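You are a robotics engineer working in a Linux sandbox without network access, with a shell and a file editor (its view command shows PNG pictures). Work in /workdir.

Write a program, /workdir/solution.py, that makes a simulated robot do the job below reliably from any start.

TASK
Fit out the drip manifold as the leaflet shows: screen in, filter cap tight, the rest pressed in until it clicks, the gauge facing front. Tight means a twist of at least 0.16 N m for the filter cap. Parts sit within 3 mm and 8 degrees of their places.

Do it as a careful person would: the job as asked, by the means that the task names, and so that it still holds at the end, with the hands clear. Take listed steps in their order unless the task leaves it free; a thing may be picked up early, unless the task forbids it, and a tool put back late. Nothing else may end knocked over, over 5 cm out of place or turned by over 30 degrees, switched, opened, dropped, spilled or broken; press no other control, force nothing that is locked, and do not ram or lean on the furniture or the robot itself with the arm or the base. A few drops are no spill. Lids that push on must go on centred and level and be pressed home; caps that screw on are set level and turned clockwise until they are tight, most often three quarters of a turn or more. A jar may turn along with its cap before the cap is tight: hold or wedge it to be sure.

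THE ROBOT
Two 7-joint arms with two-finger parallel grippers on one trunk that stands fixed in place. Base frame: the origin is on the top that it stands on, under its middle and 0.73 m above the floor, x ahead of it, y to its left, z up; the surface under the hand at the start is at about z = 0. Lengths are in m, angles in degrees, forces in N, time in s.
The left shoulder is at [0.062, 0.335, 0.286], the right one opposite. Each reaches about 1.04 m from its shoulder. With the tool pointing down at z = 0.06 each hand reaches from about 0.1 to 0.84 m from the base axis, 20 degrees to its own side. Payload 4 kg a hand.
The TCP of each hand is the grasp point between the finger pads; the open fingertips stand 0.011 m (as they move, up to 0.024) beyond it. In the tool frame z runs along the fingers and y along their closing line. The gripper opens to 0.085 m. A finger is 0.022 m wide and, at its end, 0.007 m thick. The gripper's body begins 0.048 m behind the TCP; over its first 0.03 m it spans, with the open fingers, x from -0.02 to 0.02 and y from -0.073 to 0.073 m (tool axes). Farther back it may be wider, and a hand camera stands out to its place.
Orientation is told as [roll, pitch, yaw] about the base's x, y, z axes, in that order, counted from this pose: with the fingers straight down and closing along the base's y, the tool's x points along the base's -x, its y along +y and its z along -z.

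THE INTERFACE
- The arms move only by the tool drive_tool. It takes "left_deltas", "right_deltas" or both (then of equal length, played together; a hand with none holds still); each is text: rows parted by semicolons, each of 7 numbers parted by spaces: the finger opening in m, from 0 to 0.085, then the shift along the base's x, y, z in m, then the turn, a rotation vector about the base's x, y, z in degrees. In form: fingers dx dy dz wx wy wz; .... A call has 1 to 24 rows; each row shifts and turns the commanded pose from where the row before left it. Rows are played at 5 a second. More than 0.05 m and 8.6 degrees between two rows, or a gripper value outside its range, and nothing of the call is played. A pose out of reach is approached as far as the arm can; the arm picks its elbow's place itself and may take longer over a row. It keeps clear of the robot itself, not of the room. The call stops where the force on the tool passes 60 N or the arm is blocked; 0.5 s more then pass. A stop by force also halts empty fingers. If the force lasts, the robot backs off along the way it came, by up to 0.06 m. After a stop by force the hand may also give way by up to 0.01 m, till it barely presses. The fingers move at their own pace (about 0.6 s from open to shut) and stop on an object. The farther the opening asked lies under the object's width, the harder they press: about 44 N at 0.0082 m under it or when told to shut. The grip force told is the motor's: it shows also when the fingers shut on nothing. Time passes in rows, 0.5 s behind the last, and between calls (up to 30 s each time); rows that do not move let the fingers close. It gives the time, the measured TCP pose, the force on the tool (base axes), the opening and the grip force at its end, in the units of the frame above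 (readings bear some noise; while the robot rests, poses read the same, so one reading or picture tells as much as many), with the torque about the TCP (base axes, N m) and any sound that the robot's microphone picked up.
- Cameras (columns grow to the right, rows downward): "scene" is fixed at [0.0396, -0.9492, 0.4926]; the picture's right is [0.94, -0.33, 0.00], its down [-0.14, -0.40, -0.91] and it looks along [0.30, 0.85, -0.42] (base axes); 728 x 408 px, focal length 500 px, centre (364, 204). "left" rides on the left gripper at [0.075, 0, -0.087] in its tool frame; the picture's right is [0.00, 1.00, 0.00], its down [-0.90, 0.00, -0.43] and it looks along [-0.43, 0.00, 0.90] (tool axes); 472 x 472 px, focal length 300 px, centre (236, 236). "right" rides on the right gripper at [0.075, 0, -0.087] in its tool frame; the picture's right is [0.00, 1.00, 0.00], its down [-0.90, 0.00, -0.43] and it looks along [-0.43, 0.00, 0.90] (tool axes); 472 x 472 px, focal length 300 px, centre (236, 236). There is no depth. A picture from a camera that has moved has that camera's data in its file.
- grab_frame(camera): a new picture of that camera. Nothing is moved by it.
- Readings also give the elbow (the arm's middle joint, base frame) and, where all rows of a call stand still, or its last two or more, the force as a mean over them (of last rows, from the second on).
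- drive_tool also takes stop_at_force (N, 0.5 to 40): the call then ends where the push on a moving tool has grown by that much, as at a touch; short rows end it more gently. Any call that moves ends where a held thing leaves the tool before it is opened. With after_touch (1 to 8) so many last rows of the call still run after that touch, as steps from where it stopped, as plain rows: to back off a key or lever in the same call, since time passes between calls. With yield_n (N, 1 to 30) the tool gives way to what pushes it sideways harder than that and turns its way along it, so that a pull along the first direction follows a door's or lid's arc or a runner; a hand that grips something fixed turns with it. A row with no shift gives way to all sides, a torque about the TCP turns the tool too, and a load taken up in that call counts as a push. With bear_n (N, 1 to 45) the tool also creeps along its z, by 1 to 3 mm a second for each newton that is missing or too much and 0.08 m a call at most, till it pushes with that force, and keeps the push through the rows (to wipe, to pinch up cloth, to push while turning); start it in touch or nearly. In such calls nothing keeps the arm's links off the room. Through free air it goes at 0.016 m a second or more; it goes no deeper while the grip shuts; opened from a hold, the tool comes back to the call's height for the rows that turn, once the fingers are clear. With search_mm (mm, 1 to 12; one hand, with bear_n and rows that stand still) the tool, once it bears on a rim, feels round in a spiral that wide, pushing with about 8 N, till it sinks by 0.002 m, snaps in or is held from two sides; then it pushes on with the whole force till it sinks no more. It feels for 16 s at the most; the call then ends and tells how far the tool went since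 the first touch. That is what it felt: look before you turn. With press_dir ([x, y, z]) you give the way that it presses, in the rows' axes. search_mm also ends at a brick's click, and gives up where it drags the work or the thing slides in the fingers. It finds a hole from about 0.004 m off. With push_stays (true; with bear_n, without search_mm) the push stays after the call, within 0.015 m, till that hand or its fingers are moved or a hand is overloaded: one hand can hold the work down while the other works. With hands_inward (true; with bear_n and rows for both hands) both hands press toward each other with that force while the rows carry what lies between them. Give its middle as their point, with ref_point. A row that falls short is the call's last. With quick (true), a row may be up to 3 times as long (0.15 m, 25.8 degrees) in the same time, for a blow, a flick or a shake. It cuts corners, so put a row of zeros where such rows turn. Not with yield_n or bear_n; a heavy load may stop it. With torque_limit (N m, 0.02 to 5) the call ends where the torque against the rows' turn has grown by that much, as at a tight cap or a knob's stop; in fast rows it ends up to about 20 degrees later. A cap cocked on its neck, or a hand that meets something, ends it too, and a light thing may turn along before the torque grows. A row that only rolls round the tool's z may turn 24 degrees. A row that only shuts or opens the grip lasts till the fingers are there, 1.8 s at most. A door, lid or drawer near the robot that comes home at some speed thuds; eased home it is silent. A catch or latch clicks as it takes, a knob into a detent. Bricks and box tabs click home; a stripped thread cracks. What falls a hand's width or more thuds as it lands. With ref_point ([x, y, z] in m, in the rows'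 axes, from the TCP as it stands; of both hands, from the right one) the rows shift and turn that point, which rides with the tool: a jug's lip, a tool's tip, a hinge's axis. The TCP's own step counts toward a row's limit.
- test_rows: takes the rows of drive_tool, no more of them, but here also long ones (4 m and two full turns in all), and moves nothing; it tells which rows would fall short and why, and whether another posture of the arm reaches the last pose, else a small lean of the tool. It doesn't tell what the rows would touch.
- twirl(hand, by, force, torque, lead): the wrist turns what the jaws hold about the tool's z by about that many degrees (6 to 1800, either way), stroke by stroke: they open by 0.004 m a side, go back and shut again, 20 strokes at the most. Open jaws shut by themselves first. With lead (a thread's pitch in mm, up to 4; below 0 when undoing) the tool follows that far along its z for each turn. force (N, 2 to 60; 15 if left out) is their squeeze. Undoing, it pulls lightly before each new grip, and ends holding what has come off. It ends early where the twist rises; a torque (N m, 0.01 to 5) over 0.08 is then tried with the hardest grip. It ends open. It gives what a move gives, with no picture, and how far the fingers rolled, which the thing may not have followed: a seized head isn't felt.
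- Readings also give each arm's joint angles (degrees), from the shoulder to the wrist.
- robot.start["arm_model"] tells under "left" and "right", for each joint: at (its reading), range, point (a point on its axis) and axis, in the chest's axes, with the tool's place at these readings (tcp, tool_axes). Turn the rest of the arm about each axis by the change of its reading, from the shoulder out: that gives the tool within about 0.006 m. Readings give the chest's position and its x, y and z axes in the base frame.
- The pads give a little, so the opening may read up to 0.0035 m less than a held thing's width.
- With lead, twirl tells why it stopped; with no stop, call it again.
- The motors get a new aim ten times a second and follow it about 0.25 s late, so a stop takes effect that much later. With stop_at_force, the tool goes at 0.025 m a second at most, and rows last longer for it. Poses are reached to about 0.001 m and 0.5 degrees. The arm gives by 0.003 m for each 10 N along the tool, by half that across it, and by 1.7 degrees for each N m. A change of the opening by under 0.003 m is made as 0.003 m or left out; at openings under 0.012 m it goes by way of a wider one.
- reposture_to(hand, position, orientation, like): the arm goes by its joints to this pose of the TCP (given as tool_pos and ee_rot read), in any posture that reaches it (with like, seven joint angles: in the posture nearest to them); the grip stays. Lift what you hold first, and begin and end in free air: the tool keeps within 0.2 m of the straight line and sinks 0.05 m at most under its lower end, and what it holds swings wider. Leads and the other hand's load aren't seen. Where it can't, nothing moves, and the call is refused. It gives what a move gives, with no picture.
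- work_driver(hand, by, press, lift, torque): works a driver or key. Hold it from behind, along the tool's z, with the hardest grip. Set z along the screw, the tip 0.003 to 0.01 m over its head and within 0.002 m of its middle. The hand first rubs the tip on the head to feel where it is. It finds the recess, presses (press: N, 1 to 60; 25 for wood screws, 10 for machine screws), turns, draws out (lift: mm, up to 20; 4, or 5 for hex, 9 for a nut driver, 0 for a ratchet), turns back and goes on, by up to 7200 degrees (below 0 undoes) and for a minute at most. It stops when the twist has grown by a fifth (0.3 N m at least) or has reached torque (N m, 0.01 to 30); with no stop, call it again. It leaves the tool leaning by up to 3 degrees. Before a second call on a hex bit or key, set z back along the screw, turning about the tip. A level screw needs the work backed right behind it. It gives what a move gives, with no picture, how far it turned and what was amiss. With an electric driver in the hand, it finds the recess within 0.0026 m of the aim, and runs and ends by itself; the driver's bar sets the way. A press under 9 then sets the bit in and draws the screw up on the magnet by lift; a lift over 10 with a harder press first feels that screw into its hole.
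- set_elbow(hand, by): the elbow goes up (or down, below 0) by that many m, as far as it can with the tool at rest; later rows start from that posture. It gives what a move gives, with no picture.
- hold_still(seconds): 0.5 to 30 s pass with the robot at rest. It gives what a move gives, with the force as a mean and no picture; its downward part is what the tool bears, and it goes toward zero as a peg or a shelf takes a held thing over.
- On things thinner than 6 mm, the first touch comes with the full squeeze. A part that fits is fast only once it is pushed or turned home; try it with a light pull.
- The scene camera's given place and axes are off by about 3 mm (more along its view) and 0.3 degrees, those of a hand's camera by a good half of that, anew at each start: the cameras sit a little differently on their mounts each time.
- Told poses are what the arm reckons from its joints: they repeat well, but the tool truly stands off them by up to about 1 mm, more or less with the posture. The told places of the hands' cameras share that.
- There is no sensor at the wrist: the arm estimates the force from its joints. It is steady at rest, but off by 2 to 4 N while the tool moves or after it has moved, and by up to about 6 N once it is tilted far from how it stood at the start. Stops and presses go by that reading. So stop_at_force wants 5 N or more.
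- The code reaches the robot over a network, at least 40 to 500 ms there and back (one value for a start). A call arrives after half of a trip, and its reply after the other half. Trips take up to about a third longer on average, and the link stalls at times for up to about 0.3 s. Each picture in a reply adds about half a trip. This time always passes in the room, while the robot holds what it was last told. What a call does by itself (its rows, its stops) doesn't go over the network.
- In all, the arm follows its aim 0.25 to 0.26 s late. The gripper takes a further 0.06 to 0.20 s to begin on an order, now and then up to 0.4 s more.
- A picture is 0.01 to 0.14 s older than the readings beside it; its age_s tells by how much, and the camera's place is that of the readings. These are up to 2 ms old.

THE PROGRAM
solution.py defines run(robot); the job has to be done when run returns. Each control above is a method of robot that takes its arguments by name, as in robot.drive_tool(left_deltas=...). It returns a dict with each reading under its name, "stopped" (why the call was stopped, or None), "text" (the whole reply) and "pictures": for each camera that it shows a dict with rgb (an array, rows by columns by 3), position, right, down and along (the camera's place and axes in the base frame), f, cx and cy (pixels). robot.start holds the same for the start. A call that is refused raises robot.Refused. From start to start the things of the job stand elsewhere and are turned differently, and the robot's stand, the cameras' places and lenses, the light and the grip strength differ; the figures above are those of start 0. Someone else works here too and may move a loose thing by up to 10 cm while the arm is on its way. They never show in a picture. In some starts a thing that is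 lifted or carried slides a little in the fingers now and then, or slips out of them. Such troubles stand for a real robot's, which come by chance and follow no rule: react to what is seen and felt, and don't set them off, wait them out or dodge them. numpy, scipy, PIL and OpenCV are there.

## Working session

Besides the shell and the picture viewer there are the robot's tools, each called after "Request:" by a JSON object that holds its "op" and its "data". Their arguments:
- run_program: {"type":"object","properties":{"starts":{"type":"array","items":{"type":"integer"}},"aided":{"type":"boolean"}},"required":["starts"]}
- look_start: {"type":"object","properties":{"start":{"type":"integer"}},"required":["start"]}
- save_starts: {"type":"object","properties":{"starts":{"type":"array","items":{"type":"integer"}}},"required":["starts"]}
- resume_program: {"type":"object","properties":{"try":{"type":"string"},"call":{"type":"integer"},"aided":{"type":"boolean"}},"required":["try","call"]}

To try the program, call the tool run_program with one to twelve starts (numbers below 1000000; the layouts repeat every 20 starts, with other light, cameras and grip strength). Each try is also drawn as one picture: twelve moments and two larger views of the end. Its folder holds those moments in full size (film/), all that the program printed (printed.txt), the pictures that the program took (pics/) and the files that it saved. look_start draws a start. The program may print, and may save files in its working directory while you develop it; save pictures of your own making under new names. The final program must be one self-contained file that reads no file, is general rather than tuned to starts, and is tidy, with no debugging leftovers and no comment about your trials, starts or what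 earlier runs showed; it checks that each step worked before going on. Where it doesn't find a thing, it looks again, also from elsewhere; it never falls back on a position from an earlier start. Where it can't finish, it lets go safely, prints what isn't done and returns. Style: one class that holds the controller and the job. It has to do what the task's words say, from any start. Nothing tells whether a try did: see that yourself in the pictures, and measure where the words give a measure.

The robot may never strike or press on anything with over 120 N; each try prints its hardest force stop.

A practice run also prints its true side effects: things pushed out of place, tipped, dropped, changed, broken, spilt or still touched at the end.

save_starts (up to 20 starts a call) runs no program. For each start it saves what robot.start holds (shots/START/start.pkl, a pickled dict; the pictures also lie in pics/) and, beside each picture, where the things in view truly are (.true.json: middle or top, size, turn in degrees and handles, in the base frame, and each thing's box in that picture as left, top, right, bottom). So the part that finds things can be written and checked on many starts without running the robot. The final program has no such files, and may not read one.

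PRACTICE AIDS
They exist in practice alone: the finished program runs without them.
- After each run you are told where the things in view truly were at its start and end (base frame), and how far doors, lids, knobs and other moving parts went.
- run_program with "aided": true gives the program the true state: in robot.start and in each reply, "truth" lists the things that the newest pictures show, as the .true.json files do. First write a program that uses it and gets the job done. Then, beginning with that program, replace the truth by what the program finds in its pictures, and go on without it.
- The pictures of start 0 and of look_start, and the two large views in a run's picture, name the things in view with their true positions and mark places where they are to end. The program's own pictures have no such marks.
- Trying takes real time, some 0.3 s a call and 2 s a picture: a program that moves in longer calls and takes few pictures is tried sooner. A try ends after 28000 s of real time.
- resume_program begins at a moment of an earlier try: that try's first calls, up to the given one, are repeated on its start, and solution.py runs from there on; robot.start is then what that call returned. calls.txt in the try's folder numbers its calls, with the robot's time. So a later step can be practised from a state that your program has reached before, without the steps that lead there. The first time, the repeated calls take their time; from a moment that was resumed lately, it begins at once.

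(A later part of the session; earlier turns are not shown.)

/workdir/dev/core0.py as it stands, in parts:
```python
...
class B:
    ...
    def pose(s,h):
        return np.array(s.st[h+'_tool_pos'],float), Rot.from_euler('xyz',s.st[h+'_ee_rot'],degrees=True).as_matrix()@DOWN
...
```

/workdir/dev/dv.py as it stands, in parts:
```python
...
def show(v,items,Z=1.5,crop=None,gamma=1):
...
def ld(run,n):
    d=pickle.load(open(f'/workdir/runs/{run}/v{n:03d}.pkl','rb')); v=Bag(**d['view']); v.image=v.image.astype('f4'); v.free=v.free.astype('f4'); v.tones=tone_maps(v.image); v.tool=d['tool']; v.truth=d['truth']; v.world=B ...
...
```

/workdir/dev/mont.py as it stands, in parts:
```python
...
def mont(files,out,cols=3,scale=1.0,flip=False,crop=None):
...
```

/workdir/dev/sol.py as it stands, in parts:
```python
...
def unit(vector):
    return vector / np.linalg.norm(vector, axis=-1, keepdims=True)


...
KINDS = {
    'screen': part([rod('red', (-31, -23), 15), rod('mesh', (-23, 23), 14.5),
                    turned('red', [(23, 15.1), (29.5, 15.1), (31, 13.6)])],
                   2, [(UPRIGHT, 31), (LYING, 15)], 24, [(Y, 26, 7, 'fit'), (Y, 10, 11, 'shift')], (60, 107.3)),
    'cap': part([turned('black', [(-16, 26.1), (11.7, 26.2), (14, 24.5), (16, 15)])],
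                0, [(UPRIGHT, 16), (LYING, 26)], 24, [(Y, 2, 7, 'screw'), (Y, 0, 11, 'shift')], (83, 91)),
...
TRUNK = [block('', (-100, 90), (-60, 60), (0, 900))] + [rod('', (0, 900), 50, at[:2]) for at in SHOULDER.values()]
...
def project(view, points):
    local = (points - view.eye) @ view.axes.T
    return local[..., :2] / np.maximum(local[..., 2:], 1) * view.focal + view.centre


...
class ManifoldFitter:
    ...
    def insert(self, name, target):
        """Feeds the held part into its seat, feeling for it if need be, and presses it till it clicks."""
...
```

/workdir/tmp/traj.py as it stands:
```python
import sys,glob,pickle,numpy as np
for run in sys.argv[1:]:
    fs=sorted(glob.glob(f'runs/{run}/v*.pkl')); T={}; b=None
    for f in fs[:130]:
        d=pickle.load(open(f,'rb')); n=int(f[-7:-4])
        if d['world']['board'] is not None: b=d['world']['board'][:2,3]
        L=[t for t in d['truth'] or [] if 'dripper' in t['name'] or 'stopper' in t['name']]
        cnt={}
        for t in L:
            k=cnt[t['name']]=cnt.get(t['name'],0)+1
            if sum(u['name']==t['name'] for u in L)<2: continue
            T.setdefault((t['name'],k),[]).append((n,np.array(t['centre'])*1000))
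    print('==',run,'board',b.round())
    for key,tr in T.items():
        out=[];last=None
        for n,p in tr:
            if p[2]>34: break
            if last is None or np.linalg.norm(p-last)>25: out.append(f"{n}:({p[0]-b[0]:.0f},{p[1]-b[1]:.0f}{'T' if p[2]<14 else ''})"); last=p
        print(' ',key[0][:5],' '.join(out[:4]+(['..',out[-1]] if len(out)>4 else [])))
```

```bash
cd /workdir; for d in runs/01[4-9]_*; do [ -f $d/log.txt ] && { echo == $d; grep -B2 "twirl" $d/log.txt | cut -c1-260 | sed -E "s/\[\"stopped in row.*/TOUCH/; s/'force': 20, 'lead': np.int64//" ; }; done; grep -n "twirl" runs/019_start0/calls.txt | cut -c1-400
```

```text
== runs/014_start16
  71   128   v22 line inhand [-0.6  0.4  1. ] [-0.1 -0.1 -0.2] TRUE-est [0.3 0.6 1.8] tilt 1 target [325.5 157.5  99.4] corr [ 0.3 -0.6  0.8] q [ 43.  19.  13. 127.  -8.  35.  -9.]
  73   132       drive l {'stop_at_force': 6} p [325.5 157.9 105.5] F [-1.1, -1.0, 0.6] w 50.4 g 19 TOUCH
  74   197       twirl l {'by': 1200, 'force': 20, 'torque': 0.27, 'lead': 3} p [325.  157.8  98.9] F [0.9, -0.3, 0.2] w 74.4 g 0 ['fingers rolled: 970.0', 'strokes: 6']
  75   222       twirl l {'by': 1200, 'force': 20, 'torque': 0.27, 'lead': 3} p [325.1 158.3  97.8] F [1.0, -0.1, 0.1] w 74.4 g 0 ['fingers rolled: 96.0', 'strokes: 3', 'stopped: the twist at the wrist rose to the torque asked for']
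== runs/014_start8
  81   137   v24 line inhand [-0.8  0.   0.2] [ 0.1 -0.4 -0.2] TRUE-est [-0.4 -0.2  1.4] tilt 0 target [326.   57.2  99.2] corr [ 1.3 -0.4  0.4] q [ 56.  25.  14. 115.  -9.  40. -21.]
  83   140       drive l {'stop_at_force': 6} p [326.2  57.5 105.2] F [-0.8, 0.3, 1.4] w 50.7 g 19 TOUCH
  84   205       twirl l {'by': 1200, 'force': 20, 'torque': 0.27, 'lead': 3} p [324.7  58.6  99.6] F [0.1, -1.4, 0.3] w 74.4 g 0 ['fingers rolled: 970.0', 'strokes: 6']
  85   231       twirl l {'by': 1200, 'force': 20, 'torque': 0.27, 'lead': 3} p [324.9  58.1  98.9] F [-0.1, -0.4, 0.2] w 74.4 g 0 ['fingers rolled: 95.0', 'strokes: 3', 'stopped: the twist at the wrist rose to the torque asked for']
== runs/016_start12
== runs/016_start2
== runs/016_start3
== runs/016_start5
== runs/017_start12
  75   131   v22 line fit [-1.7  0.1  1.3] 6deg s0.55 TRUE-est [0.3 0.2 0.7] tilt 1 corr [ 1.2  0.5 -0.9] z 96.7 q [ 54.  20.  -0. 125.   1.  35. -56.]
  77   135       drive l {'stop_at_force': 6} p [251.7  66.7 105.6] F [-1.0, 1.0, 0.1] w 52.1 g 35 TOUCH
  78   200       twirl l {'by': 1200, (3), 'torque': 0.27} p [250.6  67.6  97. ] F [-1.4, 0.6, -0.7] w 64.8 g 0 ['fingers rolled: 1000.0', 'strokes: 6']
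  79   226       twirl l {'by': 1200, (3), 'torque': 0.27} p [249.9  67.4  97. ] F [-0.8, 2.5, -0.7] w 64.8 g 0 ['fingers rolled: 143.0', 'strokes: 3', 'stopped: the twist at the wrist rose to the torque asked for']
== runs/017_start2
  76   178   v22 line fit [-0.1 -0.6 -0.1] 2deg s0.65 TRUE-est [ 1.5 -0.6  0.9] tilt 0 corr [ 0.5 -0.8 -0.6] z 97.0 q [ 42.  22.   4. 121.  -3.  37.  -7.]
  78   182       drive l {'stop_at_force': 6} p [325.3 107.7 105.2] F [-0.6, 0.1, 1.5] w 52.0 g 19 TOUCH
  79   247       twirl l {'by': 1200, (3), 'torque': 0.27} p [325.3 108.7  99.5] F [-0.7, -0.9, -0.7] w 64.8 g 0 ['fingers rolled: 960.0', 'strokes: 6']
  80   272       twirl l {'by': 1200, (3), 'torque': 0.27} p [325.1 107.7  99.5] F [-0.5, -0.9, 0.1] w 64.8 g 0 ['fingers rolled: 96.0', 'strokes: 3', 'stopped: the twist at the wrist rose to the torque asked for']
== runs/017_start3
  72   162   v21 line fit [1.3 0.4 1. ] 4deg s0.78 TRUE-est [ 0.7  0.6 -0.4] tilt 1 corr [-1.2 -0.1 -0.8] z 96.3 q [ 58.  27.  -8. 113.   6.  41.  88.]
  74   167       drive l {'stop_at_force': 6} p [237.2 -19.4 104.3] F [1.0, -0.1, -1.2] w 52.0 g 30 TOUCH
  75   230       twirl l {'by': 1200, (3), 'torque': 0.27} p [237.9 -19.3  99.2] F [1.2, 0.4, -0.5] w 64.7 g 0 ['fingers rolled: 850.0', 'strokes: 6']
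  76   267       twirl l {'by': 1200, (3), 'torque': 0.27} p [237.8 -19.5  98.6] F [0.7, -1.0, -1.5] w 64.7 g 0 ['fingers rolled: 219.0', 'strokes: 4', 'stopped: the twist at the wrist rose to the torque asked for']
== runs/017_start5
  72   155   v21 line fit [-0.3  1.1  0.9] 3deg s0.74 TRUE-est [ 0.4  0.9 -1.6] tilt 0 corr [ 0.2 -1.2 -0.8] z 99.0 q [ 54.  28.   6. 108.  -4.  44.  -2.]
  74   159       drive l {'stop_at_force': 6} p [325.3   7.3 107.2] F [-1.5, -0.3, 1.5] w 51.2 g 23 TOUCH
  75   223       twirl l {'by': 1200, (3), 'torque': 0.27} p [325.3   7.3 101.7] F [-2.6, -0.8, -1.4] w 64.0 g 0 ['fingers rolled: 940.0', 'strokes: 6']
  76   249       twirl l {'by': 1200, (3), 'torque': 0.27} p [325.2   7.7 101.3] F [-1.1, -0.4, -1.1] w 64.0 g 0 ['fingers rolled: 119.0', 'strokes: 3', 'stopped: the twist at the wrist rose to the torque asked for']
== runs/018_start10
== runs/018_start15
== runs/018_start23
== runs/018_start3
== runs/018_start43
== runs/018_start7
== runs/019_start0
 107   213   v30 line fit [ 0.1 -0.8 -0.4] 0deg s0.65 TRUE-est [ 0.2  0.9 -1.8] tilt 0 corr [-0.4 -0.6 -0.1] z 97.9 q [ 59.  28.  12. 109.  -8.  44. -12.]
 109   216       drive l {'stop_at_force': 6} p [324.1   7.5 108.1] F [0.1, -0.7, -0.4] w 50.4 g 17 TOUCH
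 110   282       twirl l {'by': 1200, (3), 'torque': 0.27} p [324.3   7.7 103. ] F [-0.8, -1.9, 0.2] w 74.5 g 0 ['fingers rolled: 960.0', 'strokes: 6']
 111   308       twirl l {'by': 1200, (3), 'torque': 0.27} p [325.1   7.7 102.3] F [0.3, 0.3, 0.3] w 74.5 g 0 ['fingers rolled: 96.0', 'strokes: 3', 'stopped: the twist at the wrist rose to the torque asked for']
 112   372       twirl l {'by': -1500, (-3)} p [324.1   7.7 108.6] F [0.2, -1.1, 0.5] w 74.5 g 0 ['fingers rolled: -850.0', 'strokes: 5']
== runs/019_start2
  92   233   v26 line fit [-1.4  0.   0.9] 2deg s0.66 TRUE-est [-0.6  0.2  0.1] tilt 0 corr [ 0.6 -1.  -0.8] z 97.4 q [ 43.  22.   5. 121.  -3.  37.  -6.]
  94   237       drive l {'stop_at_force': 6} p [324.8 108.  105.6] F [0.2, -0.7, 0.6] w 51.6 g 18 TOUCH
  95   301       twirl l {'by': 1200, (3), 'torque': 0.27} p [324.5 107.9 100.2] F [-0.1, -0.8, 0.4] w 64.8 g 0 ['fingers rolled: 960.0', 'strokes: 6']
  96   327       twirl l {'by': 1200, (3), 'torque': 0.27} p [324.3 107.8  98.8] F [-1.1, -0.5, -0.2] w 64.8 g 0 ['fingers rolled: 95.0', 'strokes: 3', 'stopped: the twist at the wrist rose to the torque asked for']
== runs/019_start3
  92   217   v26 line fit [-1.3  0.1  0.9] 2deg s0.72 TRUE-est [-0.5  0.   0.1] tilt 1 corr [ 0.9  1.1 -0.9] z 96.6 q [ 71.  26.  10. 113.  -6.  41. -80.]
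  94   222       drive l {'stop_at_force': 6} p [238.9 -18.8 103.7] F [0.6, -1.3, -0.8] w 52.0 g 29 TOUCH
  95   287       twirl l {'by': 1200, (3), 'torque': 0.27} p [237.8 -19.4  97.4] F [1.2, -0.5, -0.9] w 64.7 g 0 ['fingers rolled: 1030.0', 'strokes: 6']
  96   310       twirl l {'by': 1200, (3), 'torque': 0.27} p [237.4 -18.9  97.8] F [0.6, -1.1, -0.9] w 64.7 g 0 ['fingers rolled: 31.0', 'strokes: 2', 'stopped: the twist at the wrist rose to the torque asked for']
== runs/019_start5
  87   196   v25 line fit [-2.1  0.4  1.6] 6deg s0.62 TRUE-est [ 0.   0.5 -0.1] tilt 0 corr [ 1.5 -0.8 -1.2] z 99.0 q [ 56.  28.   8. 108.  -6.  44. -30.]
  89   200       drive l {'stop_at_force': 6} p [325.7   7.8 106.3] F [-4.1, 0.5, 2.2] w 50.4 g 23 TOUCH
  90   266       twirl l {'by': 1200, (3), 'torque': 0.27} p [325.9   8.1  99. ] F [-1.4, -0.6, -0.6] w 74.3 g 0 ['fingers rolled: 970.0', 'strokes: 6']
  91   292       twirl l {'by': 1200, (3), 'torque': 0.27} p [326.2   8.2  98.6] F [-1.1, -0.5, -1.5] w 74.3 g 0 ['fingers rolled: 95.0', 'strokes: 3', 'stopped: the twist at the wrist rose to the torque asked for']
110:110 282.1 s twirl
111:111 308.0 s twirl
112:112 371.9 s twirl
```

```bash
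cd /workdir; cat dev/mont.py; cat dev/dv.py; for r in 019_start3 019_start2 019_start5; do echo == $r; grep "SETBACK\|SEARCH\|searched\|shove\|see_home\|ELBOW\|travel failed\|heard: [^s]" runs/$r/log.txt | cut -c1-200; done
```

```text
import sys,cv2,numpy as np
def mont(files,out,cols=3,scale=1.0,flip=False,crop=None):
    ims=[]
    for f in files:
        im=cv2.imread(f) if isinstance(f,str) else f
        if crop: im=im[crop[1]:crop[3],crop[0]:crop[2]]
        if flip: im=im[::-1,::-1]
        if scale!=1: im=cv2.resize(im,None,fx=scale,fy=scale,interpolation=cv2.INTER_CUBIC if scale>1 else cv2.INTER_AREA)
        ims.append(np.ascontiguousarray(im))
    H=max(i.shape[0] for i in ims);W=max(i.shape[1] for i in ims)
    ims=[cv2.copyMakeBorder(i,0,H-i.shape[0],0,W-i.shape[1],0) for i in ims]
    while len(ims)%cols: ims.append(np.zeros_like(ims[0]))
    cv2.imwrite(out,np.vstack([np.hstack(ims[i:i+cols]) for i in range(0,len(ims),cols)]))
if __name__=='__main__':
    import argparse
    a=argparse.ArgumentParser();a.add_argument('files',nargs='+');a.add_argument('-o',default='/workdir/tmp/a.png');a.add_argument('-c',type=int,default=3);a.add_argument('-s',type=float,default=1);a.add_argument('-f',action='store_true');a.add_argument('--crop',type=int,nargs=4)
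    a=a.parse_args();mont(a.files,a.o,a.c,a.s,a.f,a.crop)
import sys; sys.path.insert(0,'/workdir/dev')
from sol import *
import pickle,glob,time,os
from mont import mont
np.set_printoptions(precision=2,suppress=True,linewidth=200)
def tool_of(st,h): return frame(Rotation.from_euler('xyz',st[h+'_ee_rot'],degrees=True).as_matrix()@DOWN,np.array(st[h+'_tool_pos'])*1000)
def mkview(f,gain=None,h=None):
    d=pickle.load(open(f,'rb')); p=d['pic']; st=d['st']
    h=h or min(SIDE,key=lambda h:np.linalg.norm(np.array(st[h+'_tool_pos'])-p['position']))
    v=Bag(hand=h,raw=p['rgb'],image=p['rgb'].astype('f4'),eye=np.array(p['position'])*1000,axes=Rotation.from_matrix([p['right'],p['down'],p['along']]).as_matrix(),focal=p['f'],centre=np.array([p['cx'],p['cy']])-.5,st=st,name=os.path.basename(f)[:-4],tool=tool_of(st,h))
    fi,li,bo=gripper(min(85,st[h+'_width']*1000)); v.mask=paint(fi+li+bo[:1],v.tool,v)>0
    free=~grown(v.mask,6); free[:4]=free[-4:]=False; free[:,:4]=free[:,-4:]=False; v.free=free.astype('f4')
    return v
def balance(V):
    for h in SIDE:
        W=[v for v in V if v.hand==h]
        if not W: continue
        g=next(x for x in (white_balance(v.raw) for v in sorted(W,key=lambda v:v.name not in ('s_right1','s_left1'))) if x is not None)
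        for v in V:
            if v.hand==h: v.image=(v.raw*g).astype('f4'); v.tones=tone_maps(v.image); v.gain=g
def show(v,items,Z=1.5,crop=None,gamma=1):
    im=cv2.resize((255*(v.image[:,:,::-1].clip(0,255)/255)**gamma).astype('u1'),None,fx=Z,fy=Z,interpolation=cv2.INTER_CUBIC); U=[]
    for solids,pose in items:
        P=outline(placed(solids,pose),v,1.5)[0]
        if len(P):
            u=(project(v,P)+.5)*Z-.5; U.append(u)
            for x in u: cv2.circle(im,tuple(np.round(x).astype(int)),0,(255,0,255),-1)
    if crop and U:
        c=np.vstack(U); c=(c.min(0)+c.max(0))/2; im=cv2.getRectSubPix(im,(crop,crop),tuple(map(float,c)))
    return im
def truth(V): 
    T={}
    for v in V:
        for t in v.st.get('truth',[]): T[(t['name'],tuple(t['centre']))]=t
    return list(T.values())
def ld(run,n):
    d=pickle.load(open(f'/workdir/runs/{run}/v{n:03d}.pkl','rb')); v=Bag(**d['view']); v.image=v.image.astype('f4'); v.free=v.free.astype('f4'); v.tones=tone_maps(v.image); v.tool=d['tool']; v.truth=d['truth']; v.world=Bag(**d['world']); return v
def fitter(v):
    F=ManifoldFitter.__new__(ManifoldFitter); vars(F).update(vars(v.world)); return F
== 019_start3
  23    49   SEARCH ['green', 'yellow'] 692
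  30    72   searched [] 608
  64   157   see_home screen
 139   408   SETBACK RuntimeError: the handle is no longer where it was
 183   497   shove yellow [ 286.2 -298.4   18.5] ('right', array([-7.7, 18.5,  0. ]), array([ 312.1, -326.7,   44.6])) 2.5s
 433  1053   shove yellow [ 301.6 -401.4   18.7] ('right', array([  0., 100.,   0.]), array([ 318.7, -440. ,   35.7])) 0.7s
 474  1144   SETBACK NoneType: None
== 019_start2
  23    68   SEARCH ['yellow'] 615
  29    85   searched [] 566
  62   172   see_home screen
 171   486   SEARCH ['yellow'] 542
 292   762   searched ['yellow'] 0
 308   800   SEARCH ['yellow'] 0
 308   800   searched ['yellow'] 0
 555  1318   SETBACK NoneType: None
== 019_start5
  24    65   SEARCH ['green', 'yellow'] 692
  37    94   searched [] 603
  57   142   see_home screen
 458  1031   SETBACK NoneType: None
```

```bash
cd /workdir; cat > tmp/v1.py <<'EOF'
import sys; sys.path.insert(0,'/workdir/dev')
from dv import *
run=sys.argv[1]; ims=[]
for n in map(int,sys.argv[2:]):
    v=ld(run,n); w=ld(run,n+1).world
    im=show(v,[(KINDS[t.name].solids,t.pose) for t in w.loose],1)
    for s in TRUNK:
        c=s.points
        if ((c-v.eye)@v.axes[2]).max()>10:
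            h=cv2.convexHull(project(v,c).clip(-5000,5000).astype('i4')); cv2.polylines(im,[h],True,(0,255,0),1)
    cv2.putText(im,f'{n} {v.hand} eye {v.eye.round()}',(5,15),0,.45,(0,255,255),1); ims.append(im)
mont(ims,'/workdir/tmp/a.png',3)
EOF
python3 tmp/v1.py 019_start0 31 33 35 39 40 42
```

```text
(no output)
```

View /workdir/tmp/a.png

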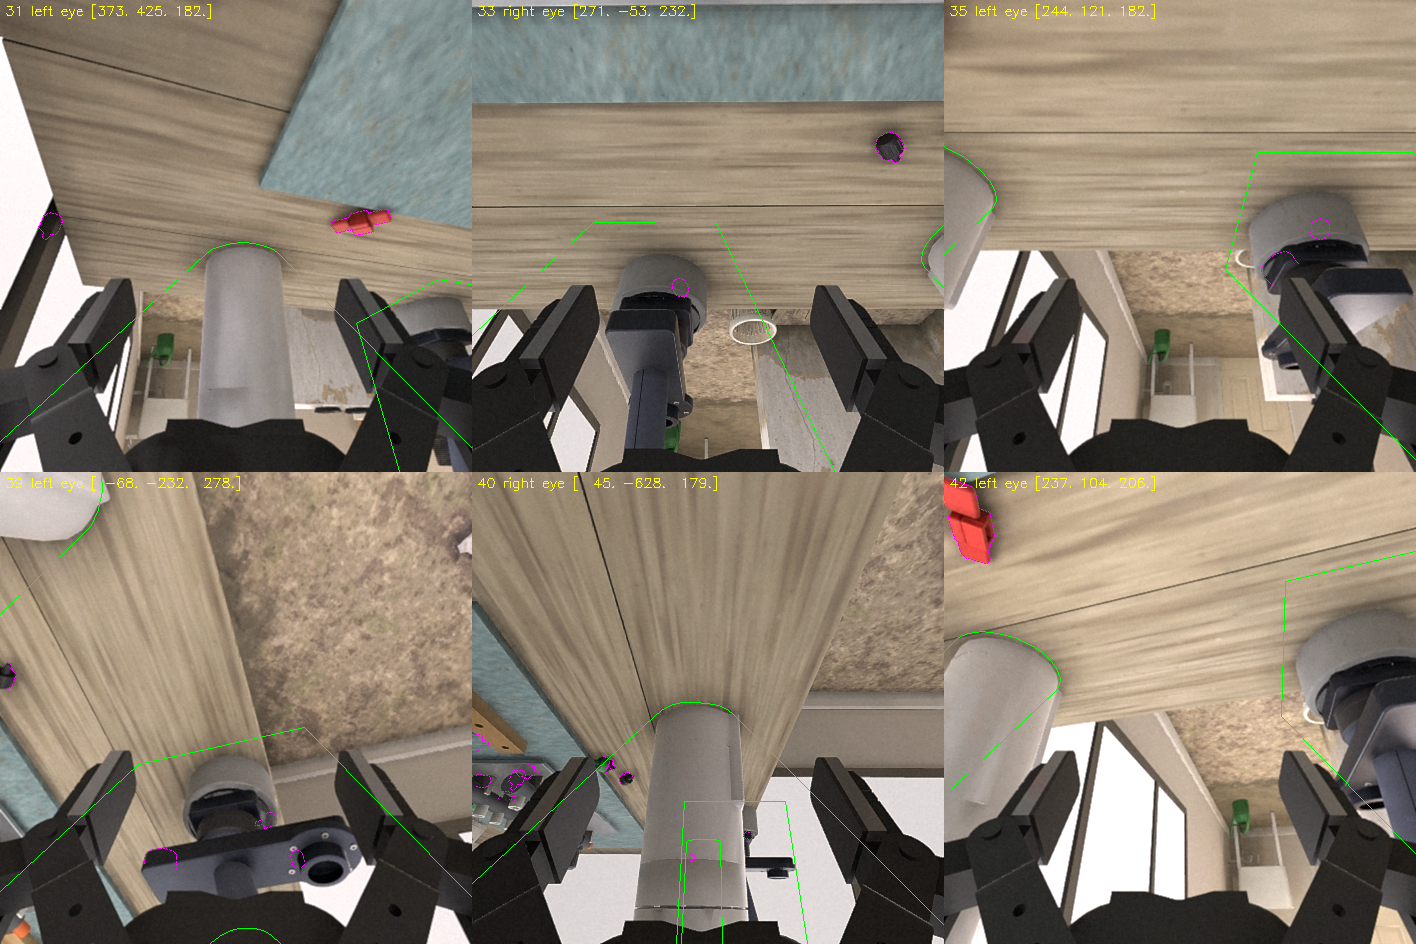

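```bash
cd /workdir; awk '$1<=330' runs/019_start2/log.txt | grep -v "set_e\|drive\|twirl" | cut -c1-210 | sed -E 's/ +/ /g; s/\[ /[/g; s/ q \[.*//' | head -130; python3 tmp/traj.py 019_start2 2>&1 | cut -c1-260 | head -20
```

```text
 2 20 repos r {'position': [np.float64(0.45), np.float64(-0.33), np.float64(0.3)], 'orientation': [0, 0, 0], 'like': [np.float64(0.0), np.float64(12.099786579616127), 0, np.float64(94.13104267656531)
 12 40 v5 note yel[236 -52 18] gre[187 -58 9] han[194 297 10] blu[214 -379 18] sto[314 -292 17] gre[438 -218 18] sto[442 -258 17] blu[318 -216 18]
 23 68 v9 note cap[266 385 25] gau[394 290 45] scr[394 380 40] han[190 298 10]
 23 68 SEARCH ['yellow'] 615
 25 74 v10 note
 29 85 v11 note yel[405 -369 19] sto[442 -258 17] gre[438 -218 18] blu[205 -381 10] sto[314 -292 17] blu[317 -216 18] sto[299 -137 26] gre[189 -59 9]
 29 85 searched [] 566
 29 85 board [375.1 33.8] man [324.5 30.7 -1.1] [-0.1 0.1 -90. ] {'left': array([-1.3, 0. , -2.4, -0.2, 0. , -0.2]), 'right': array([-0.5, 0.3, -1.6, 0.1, -0. , -0.2])}
 33 94 v13 note blu[214 -379 18] sto[314 -293 17]
 33 94 plan blue [214.1 -379. 18.5] axis [3. 10. -0.] t0.80 e0.89 TRUE-est [-0.1 -0. 0.5] tilt 90 | left cost 3.8 w 19 lean 38 38 [475.1 -315.6 36.8] 0.8s
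 40 116 v14 picked w 19.2 g 20
 44 126 STEP screen (-78, 0)
 49 138 v16 note cap[266 385 25] gau[394 290 45] scr[394 380 40]
 49 138 plan screen [394.3 380.1 40. ] axis [0. 0. 10.] t0.97 e0.88 TRUE-est [0.7 -0.1 0. ] tilt 0 | left cost 0.0 w 30 lean 0 0 seats 0.4s
 55 154 v17 picked w 30.4 g 18
 57 158 v18 line fit [0.3 -0.7 -0.2] 0deg s0.90 TRUE-est [1.4 -0.1 0.8] tilt 0 corr [-0.4 -0.6 0.1] z 101.5
 62 172 see_home screen
 64 175 v19 stands True TRUE-est [-0.5 -0.6 1. ] tilt 0
 64 175 STEP cap (-78, 0)
 68 181 v21 note cap[266 384 25] gau[394 290 45] han[194 297 8]
 68 181 plan cap [266.1 384.2 25.1] axis [-0. 0. 10.] t0.86 e0.99 TRUE-est [0.9 0.8 -0.1] tilt 0 | left cost 1.7 w 52 lean 25 25 [374.4 396.6 43.2] 1.1s
 75 198 v22 picked w 50.8 g 18
 84 216 v24 note cap[375 393 25] gau[395 288 45]
 84 216 plan cap [375.2 392.8 25.1] axis [0. 0. 10.] t0.81 e0.98 TRUE-est [0.8 1.2 -0.1] tilt 0 | left cost 0.0 w 52 lean 0 0 seats 0.3s
 90 229 v25 picked w 52.0 g 18
 92 233 v26 line fit [-1.4 0. 0.9] 2deg s0.66 TRUE-est [-0.6 0.2 0.1] tilt 0 corr [0.6 -1. -0.8] z 97.4
 97 328 STEP handle (-140, 0)
 102 339 v28 note han[189 297 7]
 102 339 plan handle [189.3 297.5 7.5] axis [-10. -1. 0.] t0.73 e0.73 TRUE-est [0.7 0.5 0.5] tilt 90 | left cost 5.9 w 52 lean 32 32 [475.1 212.8 33.7] 1.1s
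 108 351 v29 picked w 52.0 g 18
 118 370 v31 note han[474 215 16] gau[394 289 45]
 118 370 plan handle [474.3 215.1 16.4] axis [0. -10. 0.] t0.96 e0.89 TRUE-est [0.7 -0.1 0.6] tilt 90 | right cost 3.2 w 52 lean 45 45 [483.3 199.7 33.5] 1.8s
 126 396 v32 picked w 52.0 g 18
 136 417 v34 note gau[396 289 45] han[476 213 19]
 136 417 plan handle [475.9 212.8 18.9] axis [-0. 0. 10.] t0.97 e0.94 TRUE-est [-0.9 0.2 0.1] tilt 0 | right cost 0.3 w 15 lean 15 15 seats 0.2s
 142 431 v35 picked w 14.8 g 37
 144 434 v36 line fit [0.8 -1.6 0.6] 2deg s0.96 TRUE-est [0.3 -1.9 0.3] tilt 0 corr [0.3 0.4 -0.3] z 92.4
 150 447 STEP gauge (-12, 0)
 155 453 v38 note gau[395 290 45]
 155 453 plan gauge [395.2 289.9 45. ] axis [0. 0. 10.] t0.92 e0.91 TRUE-est [-0.2 0.1 0. ] tilt 0 | right cost 0.3 w 18 lean 15 15 seats 0.1s
 162 467 v39 picked w 18.0 g 37
 164 471 v40 line fit [0.2 -0.5 0.2] 1deg s0.94 TRUE-est [-0.4 0.6 1.4] tilt 0 corr [0.5 -0.3 -0. ] z 117.1
 171 486 STEP yellow (62, 35)
 171 486 SEARCH ['yellow'] 542
 174 491 v41 note blu[469 -326 18] sto[443 -255 17]
 177 496 v42 note blu[329 -229 19] sto[315 -290 17]
 180 501 v43 note sto[310 -288 22]
 183 510 v44 note
 185 515 v45 note
 187 519 v46 note yel[210 -44 19] gre[186 -58 9]
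 191 530 v47 note gre[186 -58 9] yel[211 -45 18] sto[-36 20 8]
 194 541 v48 note
 199 554 v49 note
 204 568 v50 note
 206 571 v51 note
 211 583 v52 note
 214 588 v53 note
 218 599 v54 note sto[40 9 12]
 223 612 v55 note
 227 622 v56 note
 231 633 v57 note
 233 636 v58 note
 237 647 v59 note
 242 660 v60 note
 247 674 v61 note sto[39 21 8] sto[-27 -124 12]
 249 676 v62 note
 253 688 v63 note
 255 690 v64 note sto[288 -129 30]
 257 692 v65 note
 259 695 v66 note yel[207 -44 19] sto[-48 123 8] gre[190 -52 9] sto[-55 192 13]
 262 702 v67 note
 264 703 v68 note
 268 712 v69 note
 270 714 v70 note blu[329 -228 18] sto[312 -284 17]
 274 722 v71 note
 278 730 v72 note
 282 739 v73 note
 284 743 v74 note
 286 746 v75 note
 289 754 v76 note
 292 762 v77 note
 292 762 searched ['yellow'] 0
 296 770 v79 note yel[211 -43 19] gre[187 -57 10] sto[352 -43 26]
 296 770 plan yellow [210.9 -43.2 18.5] axis [-9. -5. 0.] t0.85 e0.93 TRUE-est [0.1 -0.8 -0.5] tilt 91 | left cost 2.5 w 19 lean 0 0 [473.6 -128.8 35.2] 0.7s
 303 787 v80 picked w 18.4 g 18
 308 800 SEARCH ['yellow'] 0
 308 800 searched ['yellow'] 0
 313 808 v82 note yel[475 -128 18] sto[442 -256 17] gre[381 -207 18]
 313 808 plan yellow [474.7 -127.6 18.5] axis [5. 9. 0.] t0.80 e0.97 TRUE-est [0.3 0.6 -0.5] tilt 90 | left cost 1.2 w 19 lean 38 52 seats 0.3s
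 320 824 v83 picked w 18.8 g 36
 322 830 v84 line fit [0.2 -0.5 0.8] 0deg s0.94 TRUE-est [1.4 1. 0. ] tilt 0 corr [0.1 -0.9 0.6] z 83.2
 329 845 STEP blue (100, 35)
== 019_start2 board [375.  34.]
  blue  1:(-58,-250) 106:(101,-221)
  green 1:(-188,-92T) 92:(101,55)
  black 1:(67,-292) 99:(101,-220)
  yello 1:(-140,-86) 18:(-164,-78) 81:(100,-161)
  yello 1:(30,-403) 18:(21,-378) 127:(80,-341)
  blue  1:(-161,-413) 15:(93,-360)
  green 1:(63,-252) 18:(41,-235) 27:(6,-240) 113:(82,-239)
  black 1:(-61,-326) 120:(80,-241)
```

```bash
cd /workdir; cat > tmp/v2.py <<'EOF'
import sys; sys.path.insert(0,'/workdir/dev')
from dv import *
ims=[]
for run,n,p in [('019_start2',78,(352,-43,26)),('019_start2',79,(352,-43,26)),('019_start2',11,(299,-137,26)),('019_start2',64,(288,-129,30)),('019_start0',10,(362,-158,26)),('019_start0',10,(373,-239,26)),('019_start0',12,(304,-242,30)),('019_start0',41,(285,-188,26))]:
    v=ld(run,n); w=ld(run,n+2).world
    L=[t for t in w.loose if np.linalg.norm(t.pose[:3,3]-p)<8]
    u=project(v,np.array([p],float))[0]
    im=show(v,[(KINDS[t.name].solids,t.pose) for t in L],4)
    im=cv2.getRectSubPix(im,(360,360),tuple(map(float,u*4)))
    s=p-v.eye
    cv2.putText(im,f'{n} d{np.linalg.norm(s):.0f} z{unit(s)[2]:.2f}',(5,15),0,.5,(0,255,255),1); ims.append(im)
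mont(ims,'/workdir/tmp/a.png',4)
EOF
python3 tmp/v2.py
```

```text
(no output)
```

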